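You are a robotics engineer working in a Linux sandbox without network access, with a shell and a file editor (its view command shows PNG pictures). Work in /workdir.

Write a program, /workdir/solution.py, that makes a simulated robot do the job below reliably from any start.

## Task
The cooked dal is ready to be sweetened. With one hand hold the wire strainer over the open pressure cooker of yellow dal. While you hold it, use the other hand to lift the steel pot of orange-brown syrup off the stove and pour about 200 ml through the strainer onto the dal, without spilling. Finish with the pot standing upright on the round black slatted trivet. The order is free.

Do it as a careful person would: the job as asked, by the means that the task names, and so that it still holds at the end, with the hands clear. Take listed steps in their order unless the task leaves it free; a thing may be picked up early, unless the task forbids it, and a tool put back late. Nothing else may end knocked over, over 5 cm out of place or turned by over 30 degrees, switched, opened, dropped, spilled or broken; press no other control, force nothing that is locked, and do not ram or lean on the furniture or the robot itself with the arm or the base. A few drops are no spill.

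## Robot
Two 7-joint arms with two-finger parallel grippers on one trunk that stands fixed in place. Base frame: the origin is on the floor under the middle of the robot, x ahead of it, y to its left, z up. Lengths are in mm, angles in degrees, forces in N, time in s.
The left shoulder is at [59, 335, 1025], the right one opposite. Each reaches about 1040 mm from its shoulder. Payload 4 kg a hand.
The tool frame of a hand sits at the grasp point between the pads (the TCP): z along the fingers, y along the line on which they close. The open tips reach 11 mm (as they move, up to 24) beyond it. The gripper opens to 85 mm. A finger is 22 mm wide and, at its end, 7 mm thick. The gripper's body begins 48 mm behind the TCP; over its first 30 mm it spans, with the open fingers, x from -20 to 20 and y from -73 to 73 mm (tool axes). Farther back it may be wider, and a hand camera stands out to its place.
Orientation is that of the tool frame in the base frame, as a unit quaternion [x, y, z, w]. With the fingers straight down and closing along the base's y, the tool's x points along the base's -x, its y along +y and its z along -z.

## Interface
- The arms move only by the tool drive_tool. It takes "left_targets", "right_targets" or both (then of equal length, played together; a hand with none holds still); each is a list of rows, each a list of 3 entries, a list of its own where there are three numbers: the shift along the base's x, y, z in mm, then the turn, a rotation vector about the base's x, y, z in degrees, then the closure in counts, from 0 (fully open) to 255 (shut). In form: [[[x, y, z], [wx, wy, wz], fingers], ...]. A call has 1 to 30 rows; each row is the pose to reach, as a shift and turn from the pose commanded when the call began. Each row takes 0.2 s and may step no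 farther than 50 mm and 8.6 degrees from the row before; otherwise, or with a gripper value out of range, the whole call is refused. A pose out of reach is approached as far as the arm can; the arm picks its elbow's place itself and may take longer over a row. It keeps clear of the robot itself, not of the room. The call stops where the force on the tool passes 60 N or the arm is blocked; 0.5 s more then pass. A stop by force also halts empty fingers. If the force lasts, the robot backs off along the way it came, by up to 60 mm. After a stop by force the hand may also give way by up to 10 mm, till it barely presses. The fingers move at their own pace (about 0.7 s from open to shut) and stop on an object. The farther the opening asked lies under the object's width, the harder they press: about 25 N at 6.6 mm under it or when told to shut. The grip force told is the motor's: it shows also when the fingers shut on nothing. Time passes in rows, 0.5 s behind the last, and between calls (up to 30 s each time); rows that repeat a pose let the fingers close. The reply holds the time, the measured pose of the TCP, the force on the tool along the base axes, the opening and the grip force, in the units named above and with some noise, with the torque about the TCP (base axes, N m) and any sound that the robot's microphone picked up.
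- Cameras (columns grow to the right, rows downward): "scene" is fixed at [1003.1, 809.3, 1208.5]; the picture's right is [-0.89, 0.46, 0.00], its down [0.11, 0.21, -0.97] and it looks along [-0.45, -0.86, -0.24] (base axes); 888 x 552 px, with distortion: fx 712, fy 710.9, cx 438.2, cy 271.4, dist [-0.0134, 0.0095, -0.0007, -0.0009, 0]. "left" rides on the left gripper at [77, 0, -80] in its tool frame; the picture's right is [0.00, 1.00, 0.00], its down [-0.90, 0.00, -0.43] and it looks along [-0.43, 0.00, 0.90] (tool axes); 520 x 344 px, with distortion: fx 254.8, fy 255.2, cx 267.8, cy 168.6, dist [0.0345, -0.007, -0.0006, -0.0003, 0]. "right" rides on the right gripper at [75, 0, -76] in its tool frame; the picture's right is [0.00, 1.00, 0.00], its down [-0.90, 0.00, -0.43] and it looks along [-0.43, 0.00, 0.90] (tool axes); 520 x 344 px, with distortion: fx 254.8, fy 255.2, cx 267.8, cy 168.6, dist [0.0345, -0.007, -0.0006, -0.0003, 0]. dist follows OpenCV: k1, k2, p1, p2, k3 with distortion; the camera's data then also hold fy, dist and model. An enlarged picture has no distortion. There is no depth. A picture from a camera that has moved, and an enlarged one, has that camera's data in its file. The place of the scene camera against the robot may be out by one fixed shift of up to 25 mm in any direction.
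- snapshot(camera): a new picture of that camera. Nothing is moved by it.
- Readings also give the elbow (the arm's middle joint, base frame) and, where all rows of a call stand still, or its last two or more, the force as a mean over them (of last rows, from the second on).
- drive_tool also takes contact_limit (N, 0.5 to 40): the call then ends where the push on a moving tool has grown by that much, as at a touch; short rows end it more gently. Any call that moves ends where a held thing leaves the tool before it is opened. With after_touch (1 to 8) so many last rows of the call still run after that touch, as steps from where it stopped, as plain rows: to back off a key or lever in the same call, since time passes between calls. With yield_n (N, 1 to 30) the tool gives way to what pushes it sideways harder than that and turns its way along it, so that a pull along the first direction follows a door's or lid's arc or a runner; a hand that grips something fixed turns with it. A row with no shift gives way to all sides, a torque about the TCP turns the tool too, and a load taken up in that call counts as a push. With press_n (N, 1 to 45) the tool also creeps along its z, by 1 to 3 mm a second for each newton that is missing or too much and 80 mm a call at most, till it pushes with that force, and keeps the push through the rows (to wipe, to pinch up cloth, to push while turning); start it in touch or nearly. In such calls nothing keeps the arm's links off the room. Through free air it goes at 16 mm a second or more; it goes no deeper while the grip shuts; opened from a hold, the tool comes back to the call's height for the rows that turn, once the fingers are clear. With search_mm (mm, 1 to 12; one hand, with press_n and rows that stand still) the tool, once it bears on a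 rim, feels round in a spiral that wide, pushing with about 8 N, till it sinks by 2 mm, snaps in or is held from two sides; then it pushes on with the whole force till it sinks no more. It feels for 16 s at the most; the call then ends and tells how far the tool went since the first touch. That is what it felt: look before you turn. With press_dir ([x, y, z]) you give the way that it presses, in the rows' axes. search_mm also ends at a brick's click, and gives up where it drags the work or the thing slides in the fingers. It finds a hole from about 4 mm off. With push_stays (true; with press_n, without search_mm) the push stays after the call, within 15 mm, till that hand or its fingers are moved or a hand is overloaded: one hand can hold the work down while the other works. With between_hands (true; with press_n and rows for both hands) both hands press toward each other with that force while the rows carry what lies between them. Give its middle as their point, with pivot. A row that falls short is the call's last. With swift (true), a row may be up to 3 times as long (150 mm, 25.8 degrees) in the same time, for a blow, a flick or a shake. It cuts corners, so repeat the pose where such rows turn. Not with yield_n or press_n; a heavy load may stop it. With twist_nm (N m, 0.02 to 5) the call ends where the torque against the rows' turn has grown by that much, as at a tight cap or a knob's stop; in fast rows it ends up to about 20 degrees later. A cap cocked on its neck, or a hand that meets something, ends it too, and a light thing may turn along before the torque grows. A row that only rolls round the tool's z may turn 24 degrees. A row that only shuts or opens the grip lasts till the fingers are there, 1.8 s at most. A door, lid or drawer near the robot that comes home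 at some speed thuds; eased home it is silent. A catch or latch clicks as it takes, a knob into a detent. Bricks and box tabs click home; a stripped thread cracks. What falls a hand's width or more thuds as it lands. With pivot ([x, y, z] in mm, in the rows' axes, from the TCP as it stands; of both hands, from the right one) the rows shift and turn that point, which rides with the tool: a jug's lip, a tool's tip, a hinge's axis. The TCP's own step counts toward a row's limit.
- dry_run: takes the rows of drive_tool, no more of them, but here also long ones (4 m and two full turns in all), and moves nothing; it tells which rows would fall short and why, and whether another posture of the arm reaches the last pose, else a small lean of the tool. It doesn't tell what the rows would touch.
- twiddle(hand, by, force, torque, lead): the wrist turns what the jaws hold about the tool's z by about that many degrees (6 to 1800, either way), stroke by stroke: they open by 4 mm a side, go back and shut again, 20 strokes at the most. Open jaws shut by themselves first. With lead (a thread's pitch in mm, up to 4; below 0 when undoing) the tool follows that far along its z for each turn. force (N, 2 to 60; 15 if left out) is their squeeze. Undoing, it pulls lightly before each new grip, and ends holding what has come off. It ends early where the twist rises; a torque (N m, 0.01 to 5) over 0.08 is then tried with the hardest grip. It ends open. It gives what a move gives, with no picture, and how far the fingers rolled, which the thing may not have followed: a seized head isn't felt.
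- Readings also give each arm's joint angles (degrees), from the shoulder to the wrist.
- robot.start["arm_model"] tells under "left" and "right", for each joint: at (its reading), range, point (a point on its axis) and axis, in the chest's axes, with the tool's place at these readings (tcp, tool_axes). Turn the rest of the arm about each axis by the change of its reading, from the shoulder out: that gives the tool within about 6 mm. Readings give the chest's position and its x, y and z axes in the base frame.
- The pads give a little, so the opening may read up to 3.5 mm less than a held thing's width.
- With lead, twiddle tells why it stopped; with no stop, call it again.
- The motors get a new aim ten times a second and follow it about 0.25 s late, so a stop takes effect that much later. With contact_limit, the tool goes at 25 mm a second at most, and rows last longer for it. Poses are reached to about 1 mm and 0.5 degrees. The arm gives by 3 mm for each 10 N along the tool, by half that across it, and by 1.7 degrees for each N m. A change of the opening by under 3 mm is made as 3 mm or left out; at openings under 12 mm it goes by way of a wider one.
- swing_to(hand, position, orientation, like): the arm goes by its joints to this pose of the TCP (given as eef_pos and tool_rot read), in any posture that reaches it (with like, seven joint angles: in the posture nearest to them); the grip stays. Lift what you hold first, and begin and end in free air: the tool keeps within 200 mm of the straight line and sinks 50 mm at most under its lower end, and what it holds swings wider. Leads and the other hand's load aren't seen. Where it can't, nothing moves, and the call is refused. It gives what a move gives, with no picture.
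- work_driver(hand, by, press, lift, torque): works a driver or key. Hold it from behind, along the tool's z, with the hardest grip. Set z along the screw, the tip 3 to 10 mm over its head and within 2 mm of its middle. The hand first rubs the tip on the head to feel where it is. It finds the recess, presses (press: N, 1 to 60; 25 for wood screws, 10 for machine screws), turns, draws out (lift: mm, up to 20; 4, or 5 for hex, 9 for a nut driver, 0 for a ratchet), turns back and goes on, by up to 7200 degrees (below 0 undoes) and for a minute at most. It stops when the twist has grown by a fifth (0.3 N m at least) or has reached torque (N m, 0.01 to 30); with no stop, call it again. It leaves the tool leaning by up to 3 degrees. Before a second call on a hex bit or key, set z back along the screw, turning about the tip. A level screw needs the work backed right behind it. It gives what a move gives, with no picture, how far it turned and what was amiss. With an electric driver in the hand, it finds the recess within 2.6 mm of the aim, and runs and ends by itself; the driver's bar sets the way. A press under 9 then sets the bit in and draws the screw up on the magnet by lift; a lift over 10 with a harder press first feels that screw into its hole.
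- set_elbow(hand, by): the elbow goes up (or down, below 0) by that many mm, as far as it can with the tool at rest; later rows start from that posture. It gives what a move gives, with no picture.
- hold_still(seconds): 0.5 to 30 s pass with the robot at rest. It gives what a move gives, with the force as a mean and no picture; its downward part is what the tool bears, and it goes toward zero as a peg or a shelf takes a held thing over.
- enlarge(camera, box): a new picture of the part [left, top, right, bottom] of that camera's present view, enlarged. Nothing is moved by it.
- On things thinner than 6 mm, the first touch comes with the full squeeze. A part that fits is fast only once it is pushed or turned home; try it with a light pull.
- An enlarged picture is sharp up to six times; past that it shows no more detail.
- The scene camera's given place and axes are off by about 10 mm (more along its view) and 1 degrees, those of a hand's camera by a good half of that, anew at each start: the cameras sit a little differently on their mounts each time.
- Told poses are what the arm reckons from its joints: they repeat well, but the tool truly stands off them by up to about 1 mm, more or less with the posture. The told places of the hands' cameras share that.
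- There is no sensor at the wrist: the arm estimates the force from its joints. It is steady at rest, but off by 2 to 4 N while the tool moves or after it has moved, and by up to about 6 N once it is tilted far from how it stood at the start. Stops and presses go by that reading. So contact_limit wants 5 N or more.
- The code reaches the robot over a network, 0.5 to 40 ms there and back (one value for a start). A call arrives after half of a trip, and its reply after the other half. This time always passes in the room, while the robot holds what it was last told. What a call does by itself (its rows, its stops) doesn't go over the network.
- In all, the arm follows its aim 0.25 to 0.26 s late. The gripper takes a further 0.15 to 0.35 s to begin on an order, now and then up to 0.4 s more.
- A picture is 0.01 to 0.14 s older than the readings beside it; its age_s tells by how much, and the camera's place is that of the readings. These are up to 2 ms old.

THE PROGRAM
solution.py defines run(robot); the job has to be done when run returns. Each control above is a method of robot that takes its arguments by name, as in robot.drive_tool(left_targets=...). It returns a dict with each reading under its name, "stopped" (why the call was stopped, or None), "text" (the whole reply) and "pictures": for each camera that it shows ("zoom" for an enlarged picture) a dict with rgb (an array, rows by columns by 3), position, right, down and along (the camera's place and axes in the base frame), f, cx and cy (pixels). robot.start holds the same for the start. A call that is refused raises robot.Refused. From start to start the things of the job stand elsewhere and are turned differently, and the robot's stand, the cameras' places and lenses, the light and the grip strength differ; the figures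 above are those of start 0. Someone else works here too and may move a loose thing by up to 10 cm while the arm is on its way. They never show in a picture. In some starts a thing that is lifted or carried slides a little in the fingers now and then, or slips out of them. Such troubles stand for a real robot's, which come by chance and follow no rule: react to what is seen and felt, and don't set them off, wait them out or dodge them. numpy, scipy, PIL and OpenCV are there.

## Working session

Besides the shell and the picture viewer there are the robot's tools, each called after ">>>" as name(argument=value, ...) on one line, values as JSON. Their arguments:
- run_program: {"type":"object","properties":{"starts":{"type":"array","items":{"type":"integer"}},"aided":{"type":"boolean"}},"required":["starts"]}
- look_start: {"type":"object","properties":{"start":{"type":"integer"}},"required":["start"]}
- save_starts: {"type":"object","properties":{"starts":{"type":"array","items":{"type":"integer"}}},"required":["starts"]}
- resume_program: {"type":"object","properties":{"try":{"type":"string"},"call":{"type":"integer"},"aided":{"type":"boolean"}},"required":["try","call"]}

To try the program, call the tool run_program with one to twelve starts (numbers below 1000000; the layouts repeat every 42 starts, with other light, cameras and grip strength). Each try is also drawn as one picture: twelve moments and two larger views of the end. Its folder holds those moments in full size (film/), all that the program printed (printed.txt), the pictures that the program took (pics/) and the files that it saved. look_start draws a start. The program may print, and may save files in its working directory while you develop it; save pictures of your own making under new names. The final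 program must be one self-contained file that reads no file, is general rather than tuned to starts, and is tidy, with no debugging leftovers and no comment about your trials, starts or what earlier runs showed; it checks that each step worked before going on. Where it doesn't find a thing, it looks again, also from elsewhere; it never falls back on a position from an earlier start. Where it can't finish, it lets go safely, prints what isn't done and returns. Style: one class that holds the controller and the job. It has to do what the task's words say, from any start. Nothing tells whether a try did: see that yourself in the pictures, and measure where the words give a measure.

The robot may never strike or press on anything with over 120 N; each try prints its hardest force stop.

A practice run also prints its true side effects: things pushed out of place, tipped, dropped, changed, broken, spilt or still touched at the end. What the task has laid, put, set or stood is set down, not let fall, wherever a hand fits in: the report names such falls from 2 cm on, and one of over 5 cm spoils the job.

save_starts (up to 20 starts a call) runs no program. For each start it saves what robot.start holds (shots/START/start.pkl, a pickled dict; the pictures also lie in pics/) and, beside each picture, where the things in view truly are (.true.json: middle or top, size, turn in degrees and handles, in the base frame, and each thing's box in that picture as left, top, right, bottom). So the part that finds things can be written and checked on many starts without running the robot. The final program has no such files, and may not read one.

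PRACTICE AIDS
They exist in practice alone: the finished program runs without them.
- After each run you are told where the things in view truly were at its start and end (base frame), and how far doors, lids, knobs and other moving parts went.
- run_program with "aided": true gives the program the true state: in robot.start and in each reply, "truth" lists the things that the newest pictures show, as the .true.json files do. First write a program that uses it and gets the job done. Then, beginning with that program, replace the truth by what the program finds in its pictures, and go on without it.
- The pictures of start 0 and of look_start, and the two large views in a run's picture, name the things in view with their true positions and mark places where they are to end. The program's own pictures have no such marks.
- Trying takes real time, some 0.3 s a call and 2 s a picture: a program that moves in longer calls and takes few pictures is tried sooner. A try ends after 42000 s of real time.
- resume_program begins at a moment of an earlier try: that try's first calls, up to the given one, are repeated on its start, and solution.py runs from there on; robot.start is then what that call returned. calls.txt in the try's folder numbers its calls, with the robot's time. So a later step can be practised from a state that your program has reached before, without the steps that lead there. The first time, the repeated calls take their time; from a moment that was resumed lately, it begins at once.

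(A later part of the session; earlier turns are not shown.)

```bash
cd /workdir && cp dev/job.py dev/job_v8.py && cp dev/head.py dev/head_v8.py && python3 dev/mk.py final && cp solution.py dev/solution_v8.py && wc -l solution.py && awk 'length>120' solution.py && cat dev/r13.py && cat dev/mk.py
```

```text
1359 solution.py
MODES= {39: ([330.1, 179.2, 1197.4, 356.1, -120.1, 1172.7], 'lift'), 34: ([425.7, 174.3, 1125.0, 345.6, -149.6, 1197.3], 'lift'), 3: ([437.8, 141.1, 1124.9, 398.2, -229.7, 1170.0], 'lift'), 0: ([409.7, 209.0, 1124.9, 352.2, -131.7, 1210.5], 'stage'), 27: ([318.1, 201.3, 1208.1, 450.7, -91.7, 1125.0], 'stage'), 24: ([417.1, 193.6, 1125.2, 368.4, -73.4, 1158.6], 'stage drag'), 14: ([392.3, 240.7, 1147.2, 455.9, -57.6, 1164.8], 'stage drag')}
def loosen(s):
    s.set_fingers('right',8,8,SHUT,SHUT,SHUT); s.look('right'); s.report(f'loosened w{s.opening("pot")}','pot')
def run(robot):
    j=make(robot,4500); here=np.r_[robot.start['left_eef_pos'],robot.start['right_eef_pos']]
    mode=set(' '.join(m for k,m in MODES.values() if norm(here-k)<3).split()); j.report(f'mode {mode}')
    _s=Dev.sits_well
    def sits_well(s,name):
        st=[x.name for x in traceback.extract_stack()]
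        if name=='pot':
            for m,w in (('lift','lift_off'),('stage','line_up')):
                if m in mode and w in st: mode.discard(m); loosen(s)
        return _s(s,name)
    Dev.sits_well=sits_well
    def pour(s): raise Stop('ready to pour')
    Dev.pour=pour
    def astray(j):
        if 'drag' not in mode: return
        j.survey(); home=j.strainer_home
        j.keep_trying(j.take_strainer,3); j.keep_trying(j.return_strainer,3)
        j.strainer_home=frame((385,78,849)); j.rise('left'); j.draw_strainer_clear(); j.strainer_home=home
        j.find_anew('strainer'); g=j.hand_gap(j.grip_for_strainer()[0]); j.report(f'gap {g:.0f}','strainer')
        if g>-6: j.rise('left'); j.draw_strainer_clear()
        j.disturbed.add('strainer')
    steps(j,astray,'run')
# usage: mk.py main.py [mark.pkl]; core.py = head.py + job.py
import sys,base64,zlib,pickle
core=open('/workdir/dev/head.py').read()+open('/workdir/dev/job.py').read(); open('/workdir/dev/core.py','w').write(core)
if len(sys.argv)>1:
    if sys.argv[1]=='final': s=core+'\n\ndef run(robot):\n    Job(robot).run()\n'
    else:
        s=core+open('/workdir/dev/hooks.py').read()
        if len(sys.argv)>2:
            b=open(sys.argv[2],'rb').read(); s+=f'STATE={base64.b64encode(zlib.compress(b))!r}\n'; print('resume at call',pickle.loads(b)[2])
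        s+=open(sys.argv[1]).read()
    compile(s,'s','exec'); open('/workdir/solution.py','w').write(s)
```

```bash
cd /workdir && cat dev/head.py
```

```text
"""Strains about 200 ml of syrup from the pot onto the dal and leaves the pot on the trivet.

The left hand holds the strainer. The right hand clamps the pot between base and rim and tilts it
as far as its shape says for the amount. Back on the burner, the syrup's level tells how much was
poured; the pot is then taken by its rim, which leaves its base free, and stood on the trivet.
Things are found by fitting their outlines to the pictures of the hand cameras.
Lengths are in mm and angles in degrees; poses are 4 x 4 matrices in the base frame.
"""
from itertools import product
from types import SimpleNamespace

import cv2
import numpy as np
from numpy.linalg import inv, norm
from scipy.ndimage import gaussian_filter1d, map_coordinates, maximum_filter
from scipy.optimize import brentq
from scipy.spatial.transform import Rotation

WANTED_ML = 200.0
SHORT_ML = 50.0  # a shortfall that the level shows beyond doubt
CLINGING_ML = 20.0  # what the thick syrup still has above the edge when the pot is tilted back
RUN_OFF_S, DRIP_S = 2.5, 2.0
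POURS, TROUBLES = 3, 10
USUAL_WORKTOP = 800.0

POT_RADIUS, POT_HEIGHT, POT_BORE, POT_FLOOR = 90.0, 74.0, 70.7, -72.5
POT_WALL = ((-64.0, -14.0), (69.2, 72.0))  # two heights and the wall's outer radii there
POT_HEEL = (65.8, -72.0)  # radius and height of the base's rounded edge
POT_WEIR = (72.0, -3.0)  # radius and height of the edge that the syrup has to pass
COOKER_RADIUS, COOKER_HEIGHT = 124.0, 116.0
COOKER_HANDLES = ((-152, -28, -50), (278, 28, -8))
STRAINER_RADIUS, STRAINER_HEIGHT = 56.7, 49.0
STRAINER_DIP = 14.0  # it rests either level or with its handle down by this much
TRIVET_RADIUS, TRIVET_HEIGHT = 76.5, 15.0
STOVE_BOX = np.array([[-150.0, -700.0, -300.0], [300.0, 116.0, -115.0]])  # from the rim of the pot on it

# Shift and turn of one row, and the number of rows over which a move gathers and loses speed.
BRISK, CARRY, GENTLE, CREEP = (46.0, 8.0, 2), (26.0, 4.0, 4), (10.0, 2.0, 2), (2.5, 0.6, 1)
LIFTING, TIPPING, POURING = (5.0, 1.0, 2), (14.0, 3.0, 2), (5.0, 0.9, 1)
OPEN, SHUT = 0, 255
OTHER = {"left": "right", "right": "left"}
EASY_BEND = 104.0  # of the wrist, on the way from place to place
STAND_OFF, POT_LIFT = 65.0, 48.0
STRAINER_LIFT = 120.0  # enough for it to clear the cooker if it should swing down in the fingers
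CLAMP_DROOP = 1.85  # degrees by which the clamped pot hangs down for each mm that it prises the fingers apart
RIM_SLANTS = ((67, 25, 47), (66, 30, 46), (65, 35, 45), (63, 35, 44), (62, 38, 44), (60, 40, 43))  # firmest first

# For measuring a thing: the radius that is enlarged, and the side, dip, distance, roll and pan of each view.
SIGHTS = {
    "pot": (125, [(-25, 48, 290, 60, -12), (25, 45, 290, 60, 12), (0, 58, 280, -10, 0), (-10, 45, 290, -80, 0)]),
    "strainer": (190, [(0, 85, 300, -10, 0), (60, 62, 300, 20, 0), (-60, 62, 300, -20, 0), (0, 80, 320, 100, 0)]),
}

# Spheres (x, y, z, radius) that cover a hand in its tool frame.
HAND = np.array([
    [0, 0, 0, 20], [0, 30, -50, 30], [0, -30, -50, 30], [0, 0, -90, 42], [0, 0, -135, 44], [0, 0, -180, 48],
    [0, 0, -240, 48], [0, 0, -310, 55], [80, 0, -88, 32], [-45, 0, -110, 26], [55, 22, -178, 32], [55, -22, -178, 32]],
    dtype=float)
KNUCKLES = np.array([[0, 54, -62, 22], [0, -54, -62, 22]], dtype=float)  # they stand out when it is wide open
UP = np.array([0.0, 0.0, 1.0])


# Geometry

def unit(v):
    return v / norm(v, axis=-1, keepdims=True)


def toward(azimuth):
    a = np.radians(azimuth)
    return np.array([np.cos(a), np.sin(a), 0.0])


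def bearing(v):
    return np.degrees(np.arctan2(v[1], v[0]))


def wrap(angle):
    return (angle + 180.0) % 360.0 - 180.0


def angle_between(a, b):
    return np.degrees(np.arctan2(norm(np.cross(a, b)), np.dot(a, b)))


def rigid(position, rotation):
    pose = np.eye(4)
    pose[:3, :3], pose[:3, 3] = rotation, position
    return pose


def frame(position=(0, 0, 0), yaw=0.0, pitch=0.0, roll=0.0):
    """A pose whose x axis heads along yaw and dips by pitch."""
    return rigid(position, Rotation.from_euler("ZYX", [yaw, pitch, roll], degrees=True).as_matrix())


def rotation(vector):
    return Rotation.from_rotvec(vector, degrees=True).as_matrix()


def turn_between(a, b):
    """The rotation vector, in base axes, that takes pose a to pose b."""
    return Rotation.from_matrix(b[:3, :3] @ a[:3, :3].T).as_rotvec(degrees=True)


def swing(a, b):
    """The shortest rotation that takes direction a to direction b."""
    axis = np.cross(a, b)
    return rotation(axis / max(norm(axis), 1e-9) * angle_between(a, b))


def nudge(step):
    return rigid(step[:3], rotation(step[3:]))


def shifted(pose, by):
    return rigid(pose[:3, 3] + by, pose[:3, :3])


def backed(pose, by):
    return shifted(pose, -by * pose[:3, 2])


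def apply(pose, points):
    return np.asarray(points, float) @ pose[:3, :3].T + pose[:3, 3]


def dipped(pose, pivot, angle):
    return pose @ frame(pivot, pitch=angle) @ inv(frame(pivot))


def distance(a, b):
    return norm(a[:3, 3] - b[:3, 3])


def tilt_of(pose):
    return angle_between(pose[:3, 2], UP)


def without_roll(pose):
    return frame(pose[:3, 3], bearing(pose[:3, 0]), angle_between(pose[:3, 0], UP) - 90)


def camera_bearing(tool):
    """The side on which the hand's camera would be if the fingers were swung to point down."""
    return bearing(swing(tool[:3, 2], -UP) @ tool[:3, 0])


def box_gap(points, low, high):
    return norm(np.maximum(np.maximum(low - points, points - high), 0), axis=1)


def drum_gap(points, top, radius):
    beside = np.maximum(norm(points[:, :2] - top[:2], axis=1) - radius, 0)
    return np.hypot(beside, np.maximum(points[:, 2] - top[2], 0))


def spheres_gap(a, b):
    return np.min(norm(a[:, None, :3] - b[None, :, :3], axis=2) - a[:, None, 3] - b[None, :, 3])


def placed(pose, spheres):
    return np.column_stack([apply(pose, spheres[:, :3]), spheres[:, 3]])


def paced(path, pace):
    """One pose a row along a closely spaced path, starting and ending softly."""
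    shift, turn, ramp = pace
    steps = [max(distance(a, b) / shift, norm(turn_between(a, b)) / turn, 1e-6) for a, b in zip(path, path[1:])]
    done = np.r_[0, np.cumsum(steps)]
    count = int(np.ceil(done[-1])) + ramp - 1
    speeds = np.minimum(np.minimum(np.arange(1, count + 1), np.arange(count, 0, -1)), ramp)
    rows = []
    for index in np.interp(np.cumsum(speeds) / speeds.sum() * done[-1], done, np.arange(len(path))):
        i = min(int(index), len(path) - 2)
        a, b, part = path[i], path[i + 1], index - i
        rows.append(rigid(a[:3, 3] + part * (b - a)[:3, 3], rotation(part * turn_between(a, b)) @ a[:3, :3]))
    return rows


# Grips: the tool in a thing's frame, the thing's width there, the closures for coming near it and onto it,
# and the angle by which it may tip in the fingers. The pot's x axis points from the grip to the pouring lip.

def clamp_grip():
    """The hand level, one finger under the pot's base and one across its flange."""
    tool = frame((-60.2, 0, -37.5), pitch=2.0) @ frame(yaw=90, roll=90)
    return SimpleNamespace(tool=tool, width=72.4, ajar=OPEN, near=36, play=9.0)


def rim_grip(steep, lean, depth):
    """The fingers slantwise across the pot's flange and wall, which wedges it against drooping.

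    Their lean along the rim brings the wrist nearer to the robot.
    """
    slant = frame(pitch=steep)
    inward, across, along = slant[:3, 0], slant[:3, 2], np.array([0.0, -1.0, 0.0])
    cos, sin = np.cos(np.radians(lean)), np.sin(np.radians(lean))
    z, x = cos * inward + sin * along, cos * along - sin * inward
    width = 18.5 * across[0] - 4.0 * across[2] + 1.5
    tip = np.array([-POT_RADIUS, 0.0, -1.0]) + depth * inward + (27.0 * sin - 11.0 * cos) * along
    tool = rigid(tip - 24.0 * z + 11.0 * x + across * width / 2, np.column_stack([x, np.cross(z, x), z]))
    return SimpleNamespace(tool=tool, width=16.0, ajar=90, near=185, play=8.0)


def strainer_grip(lean):
    """The fingers on the plate at the handle's root, the camera over the handle."""
    tool = backed(frame((78.0, 0, 0), pitch=lean, roll=180.0), 6.0)
    return SimpleNamespace(tool=tool, width=13.0, ajar=90, near=185, play=20.0)


# Pouring

def pouring_pose(ring, heading, tilt):
    """The pot with its lip just short of the ring's middle and its base a little above the ring."""
    a, early = np.radians(tilt), max(20.0 - tilt, 0.0)
    short, height = 4.0 + 0.4 * early, 16.0 + early + POT_HEIGHT * np.cos(a) - 22.0 * np.sin(a)
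    return frame(ring - short * toward(heading) + height * UP, heading, tilt) @ frame((-POT_RADIUS, 0, 0))


def volume_under(level, tilt):
    """The syrup (ml) in a tilted pot whose axis meets the surface at the given height."""
    x = np.linspace(-POT_BORE, POT_BORE, 201)
    depth = np.maximum(level - POT_FLOOR + x * np.tan(np.radians(tilt)), 0)
    return np.sum(2 * np.sqrt(np.maximum(POT_BORE ** 2 - x ** 2, 0)) * depth) * (x[1] - x[0]) / 1000


def volume_at_tilt(tilt):
    """The most that the pot can hold at a tilt."""
    return volume_under(POT_WEIR[1] - POT_WEIR[0] * np.tan(np.radians(tilt)), tilt)


def tilt_for_volume(volume):
    return brentq(lambda tilt: volume_at_tilt(tilt) - np.clip(volume, 40, volume_at_tilt(1)), 0, 85)


# Outlines: rows of an edge point and the direction from its bright to its dark side

def arc(radius, start=0.0, end=360.0, height=0.0, outward=1.0, spacing=5.0):
    count = max(2, int(np.radians(end - start) * radius / spacing))
    out = np.array([toward(start + (end - start) * (i + 0.5) / count) for i in range(count)])
    return np.hstack([radius * out + height * UP, outward * out])


def bar(start, end, half_width, height=0.0, spacing=5.0):
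    start, end = np.array([*start, height]), np.array([*end, height])
    count = max(2, int(norm(end - start) / spacing))
    middle = start + np.outer((np.arange(count) + 0.5) / count, end - start)
    side = np.tile(np.cross(UP, unit(end - start)), (count, 1))
    return np.vstack([np.hstack([middle + half_width * s, s]) for s in (side, -side)])


def wires(*corners):
    """A bent wire and its mirror image."""
    return np.vstack([bar((a[0], s * a[1]), (b[0], s * b[1]), 1.75, -1.0)
                      for a, b in zip(corners, corners[1:]) for s in (1, -1)])


def slat(offset):
    half = np.sqrt(TRIVET_RADIUS ** 2 - offset ** 2) - 16
    return bar((-half, offset), (half, offset), 4.0, spacing=9.0)


# A thing's frame lies in the middle of its round top, with x along its handle or slats.
HANDLE = wires((103, 5.7), (131, 13.5), (185, 14.7), (194, 5))
THINGS = {
    "pot": SimpleNamespace(
        height=220.0, hue=(15, 40), turns=0, rim=arc(POT_RADIUS + 0.7, height=-0.5, spacing=3.0),
        detail=arc(73.2, height=-5.0, outward=-1.0)),
    "cooker": SimpleNamespace(
        height=COOKER_HEIGHT, hue=(40, 70), turns=360, rim=arc(102.8, height=-2.0, outward=-1.0),
        detail=np.vstack([arc(122.3, a - 10, a + 10) for a in range(30, 360, 60)]
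                         + [arc(115.0, a - 13, a + 13, -1.0) for a in range(60, 360, 60)]
                         + [arc(124.0, -7, 7, -5.0, spacing=2.0), bar((150, 0), (255, 0), 14.0, -14.0)])),
    "strainer": SimpleNamespace(
        height=STRAINER_HEIGHT, hue=None, turns=360, rim=arc(STRAINER_RADIUS, 10, 350, -0.5),
        detail=np.vstack([bar((60, 0), (87, 0), 6.5), HANDLE, wires((-60, 11.5), (-77, 9.7))])),
    "trivet": SimpleNamespace(
        height=TRIVET_HEIGHT, hue=None, turns=180, rim=arc(TRIVET_RADIUS + 0.4),
        detail=np.vstack([slat(18.5 * k) for k in range(-3, 4)])),
}
BODIES = {
    "pot": np.array([[0, 0, -37, 80]] + [[*70 * toward(a)[:2], -8, 22] for a in range(0, 360, 30)], dtype=float),
    "strainer": np.array([[0, 0, -10, 58], [-65, 0, 0, 16], [130, 0, 0, 18], [180, 0, 0, 18]], dtype=float),
}


def outline_of(name):
    thing = THINGS[name]
    return np.vstack([thing.rim, thing.detail]) if thing.turns else thing.rim


def side_outline(eye):
    """The pot's silhouette for an eye beside it; an upward direction marks an upright edge."""
    facing, wall = bearing(eye), []
    for height, side in product(np.arange(-14.0, -64.0, -2.0), (1, -1)):
        radius = np.interp(height, *POT_WALL)
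        azimuth = facing + side * np.degrees(np.arccos(radius / norm(eye[:2])))
        wall.append([*(radius * toward(azimuth) + height * UP), *UP])
    return np.vstack([wall, arc(POT_RADIUS, facing - 80, facing + 80, -0.8),
                      arc(POT_HEEL[0], facing - 45, facing + 45, POT_HEEL[1], spacing=3.0)])


# Pictures

def make_view(picture, tool):
    """A picture with what the fits need; steel stands out best from food and worktop in blue."""
    rgb = np.asarray(picture["rgb"])
    grey = rgb[..., 2].astype(np.float32)
    return SimpleNamespace(
        tool=tool, rgb=rgb, grey=grey, slope=np.gradient(cv2.GaussianBlur(grey, (0, 0), 1.0))[::-1],
        focal=np.array([picture["f"], picture.get("fy", picture["f"])]),
        centre=np.array([picture["cx"], picture["cy"]]), dist=np.array(picture.get("dist", np.zeros(5))))


def project(view, camera, points):
    """Pixel positions of points; those far off the camera's axis land outside the picture."""
    local = (points - camera[:3, 3]) @ camera[:3, :3]
    flat = np.clip(local[..., :2] / np.maximum(local[..., 2:], 1.0), -1.5, 1.5)
    x, y = flat[..., 0], flat[..., 1]
    k1, k2, p1, p2, k3 = view.dist
    r2 = x * x + y * y
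    gain = 1 + r2 * (k1 + r2 * (k2 + r2 * k3))
    x, y = x * gain + 2 * p1 * x * y + p2 * (r2 + 2 * x * x), y * gain + p1 * (r2 + 2 * y * y) + 2 * p2 * x * y
    return np.stack([x, y], axis=-1) * view.focal + view.centre


def in_picture(view, pixels):
    return ((pixels >= 3) & (pixels < np.array(view.grey.shape[::-1]) - 4)).all(axis=-1)


def sample(image, pixels):
    return map_coordinates(image, [pixels[..., 1], pixels[..., 0]], order=1, mode="nearest")


def projected_edges(view, camera, pose, outline):
    """Where an outline lies in a picture, its bright-to-dark directions there, and the pixels per mm."""
    points, normals = apply(pose, outline[:, :3]), outline[:, 3:] @ pose[:3, :3].T
    pixels = project(view, camera, points)
    along = project(view, camera, points + np.cross(pose[:3, 2], normals) + outline[:, 5:] * normals) - pixels
    across = np.column_stack([along[:, 1], -along[:, 0]]) + 1e-9
    side = np.sum(across * (project(view, camera, points + normals) - pixels), axis=1)
    zoom = view.focal[0] / np.median(norm(points - camera[:3, 3], axis=1))
    return pixels, unit(across) * np.where(side < 0, -1, 1)[:, None], zoom


def snap_to_edges(view, camera, pose, outline, reach, signed):
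    """Finds the strongest edge within reach of each point of an outline."""
    pixels, normals, zoom = projected_edges(view, camera, pose, outline)
    reach = max(2.0, reach * zoom)
    steps = np.arange(-reach, reach + 0.1, 0.2)
    profile = sample(view.grey, pixels[:, None] + steps[:, None] * normals[:, None])
    slope = -gaussian_filter1d(profile, 4.0, order=1, mode="nearest") / 0.2
    slope = slope if signed else np.abs(slope)
    peaks = np.where(slope == maximum_filter(slope, (1, 5)), slope, 0)
    best = np.argmax(peaks * (1 - 0.3 * (steps / reach) ** 2), axis=1)
    strength = peaks[np.arange(len(best)), best]
    shown = in_picture(view, pixels)
    good = shown & (strength > 2.5) & (np.abs(steps[best]) < reach - 0.5)
    return SimpleNamespace(good=good, shown=shown.sum(), at=(pixels + steps[best, None] * normals)[good], zoom=zoom,
                           normals=normals[good], weights=strength[good] / (strength[good] + 8.0))


def fit(views, mount, pose, outline, spread, mount_spread=(), reaches=(6, 3, 2), signed=True):
    """Moves a thing's pose, and the camera's mount if it has a spread, till the outline lies on edges.

    A spread tells by how much each of three shifts and three turns may be off. An outline that is
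    not signed may be dark on either side.
    Returns the pose, the mount and the least share of the outline that any view shows on an edge.
    """
    spreads = np.r_[spread, mount_spread]

    def moved(terms):
        step = terms * spreads
        return pose @ nudge(step[:6]), mount @ nudge(step[6:]) if len(mount_spread) else mount

    def misses(terms):
        thing, on_tool = moved(terms)
        points = apply(thing, outline[:, :3])
        return [np.sum((project(view, view.tool @ on_tool, points[e.good]) - e.at) * e.normals, axis=1) / e.zoom
                for view, e in zip(views, edges)]

    terms = np.zeros(len(spreads))
    for reach in reaches:
        thing, on_tool = moved(terms)
        edges = [snap_to_edges(view, view.tool @ on_tool, thing, outline, reach, signed) for view in views]
        weights = np.concatenate([e.weights for e in edges]) * 20 / len(outline)
        for _ in range(4):
            miss = np.concatenate(misses(terms))
            slopes = np.array([(np.concatenate(misses(terms + 1e-3 * d)) - miss) / 1e-3 for d in np.eye(len(terms))])
            trusted = slopes * weights / (1 + (miss / (0.3 * reach)) ** 2)
            terms -= np.linalg.solve(trusted @ slopes.T + np.eye(len(terms)), trusted @ miss + terms)
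    share = min(np.sum(np.abs(m) < 1.5) / max(e.shown, len(outline) / 4) for m, e in zip(misses(terms), edges))
    return (*moved(terms), share)


def refit(view, mount, name, pose, outline, spread, reaches, pivot=(0, 0, 0)):
    """Fits a thing's pose, turning it about a pivot; returns it with a grade up to 1.

    A pot that is seen from the side is fitted by its silhouette, which chance edges match more often.
    """
    eye = apply(inv(pose), (view.tool @ mount)[:3, 3])
    beside = name == "pot" and eye[2] < 0
    outline = (side_outline(eye) if beside else outline) - (*pivot, 0, 0, 0)
    pose, _, share = fit([view], mount, pose @ frame(pivot), outline, spread, reaches=reaches, signed=not beside)
    return pose @ inv(frame(pivot)), 2.5 * share - 1.5 if beside else share


def round_things(view, camera, rim, around, half):
    """Likely middles of level rims within half of a place and near its height, best first."""
    cell, sizes = 2.5, np.arange(0.84, 1.17, 0.02)
    ticks = np.arange(-half - 130, half + 130.1, cell)
    grid = around + np.stack(np.meshgrid(ticks, ticks, [0.0], indexing="ij"), axis=-1)[:, :, 0]
    pixels = project(view, camera, grid)
    blur = max(0.5, 0.4 * cell * view.focal[0] / norm(around - camera[:3, 3]))
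    top_view = cv2.GaussianBlur(sample(cv2.GaussianBlur(view.grey, (0, 0), blur), pixels), (0, 0), 0.8)
    slope = -np.stack(np.gradient(top_view)) * in_picture(view, pixels)
    field = (slope / (norm(slope, axis=0) + 4.0)).astype(np.float32)
    scores = []
    for size in sizes:
        cells = np.rint(rim[:, :2] * size / cell).astype(int)
        edge = np.abs(cells).max()
        kernel = np.zeros((2 * edge + 1, 2 * edge + 1, 2), np.float32)
        np.add.at(kernel, tuple((cells + edge).T), rim[:, 3:5] / len(rim))
        scores.append(sum(cv2.filter2D(field[k], -1, kernel[..., k], borderType=cv2.BORDER_CONSTANT) for k in (0, 1)))
    best = np.max(scores, axis=0) * (np.abs(grid - around).max(axis=-1) <= half)
    size = sizes[np.argmax(scores, axis=0)]
    peaks = sorted(map(tuple, np.argwhere((best == maximum_filter(best, 15)) & (best > 0.2))), key=lambda p: -best[p])
    return [camera[:3, 3] + (grid[p] - camera[:3, 3]) / size[p] for p in peaks[:6]]


def agreement(view, camera, pose, outline):
    """How well a picture shows an outline, from -1 to 1; parts out of view count as nothing."""
    pixels, normals, _ = projected_edges(view, camera, pose, outline)
    slope = np.column_stack([sample(s, pixels) for s in view.slope])
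    return np.mean(-np.sum(slope * normals, axis=1) / (norm(slope, axis=1) + 2.0) * in_picture(view, pixels))


def share_of_hue(view, camera, pose, hue):
    """The share of a vessel's mouth that shows a strong colour within the given hues."""
    pixels = project(view, camera, apply(pose, np.vstack([arc(r)[:, :3] for r in (15, 35, 55)])))
    colour = np.column_stack([sample(view.rgb[..., k].astype(np.float32), pixels) for k in range(3)])
    h, s, _ = cv2.cvtColor(colour[None] / 255, cv2.COLOR_RGB2HSV)[0].T
    return np.mean((h > hue[0]) & (h < hue[1]) & (s > 0.3) & in_picture(view, pixels))


def detect(view, mount, name, around, half):
    """The pose of a thing that stands within half of a place, or None. A wide search goes by colour too."""
    thing, camera, best, best_score = THINGS[name], view.tool @ mount, None, 0.4
    for place in round_things(view, camera, thing.rim, around, half):
        level = fit([view], mount, frame(place), thing.rim, (10, 10, 20, 0, 0, 0), reaches=(4,))[0]
        if half > 200 and thing.hue and share_of_hue(view, camera, level, thing.hue) < 0.5:
            continue
        for dip in (0.0, STRAINER_DIP) if name == "strainer" else (0.0,):
            pose = level
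            if thing.turns:
                turned = [level @ frame(yaw=yaw, pitch=dip) for yaw in np.arange(0, thing.turns, 2.0)]
                pose = max(turned, key=lambda p: agreement(view, camera, p, thing.detail))
                pose = fit([view], mount, pose, outline_of(name), (10, 10, 20, 0, 0, 5), reaches=(4, 3, 2))[0]
            score = min(agreement(view, camera, pose, part) for part in (thing.rim, thing.detail))
            if score > best_score:
                best, best_score = pose, score
    return best


def syrup_level(views, mount, pots):
    """The syrup's height in the standing pot, or None: the lowest clear step into dark on the far wall."""
    levels, steps = np.arange(-12.0, POT_FLOOR + 2, -0.2), []
    radii = np.interp(levels, *POT_WALL)
    for view, pot in zip(views, pots):
        camera = view.tool @ mount
        away = bearing(-apply(inv(pot), camera[:3, 3]))
        outward = arc(POT_BORE, away - 85, away + 85, spacing=0.7)[:, 3:]
        pixels = project(view, camera, apply(pot, radii[:, None, None] * outward + levels[:, None, None] * UP))
        shade = sample(np.log(view.rgb[..., :2].astype(np.float32).sum(axis=-1) + 10), pixels)
        slope = -gaussian_filter1d(shade, 3, axis=0, order=1, mode="nearest") / 0.2
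        steps.append(np.mean(slope * in_picture(view, pixels), axis=1))
    step = np.mean(steps, axis=0)
    clear = (step == maximum_filter(step, 15)) & (step > max(0.6 * step.max(), 0.012))
    return levels[clear].min() if clear.any() else None
```

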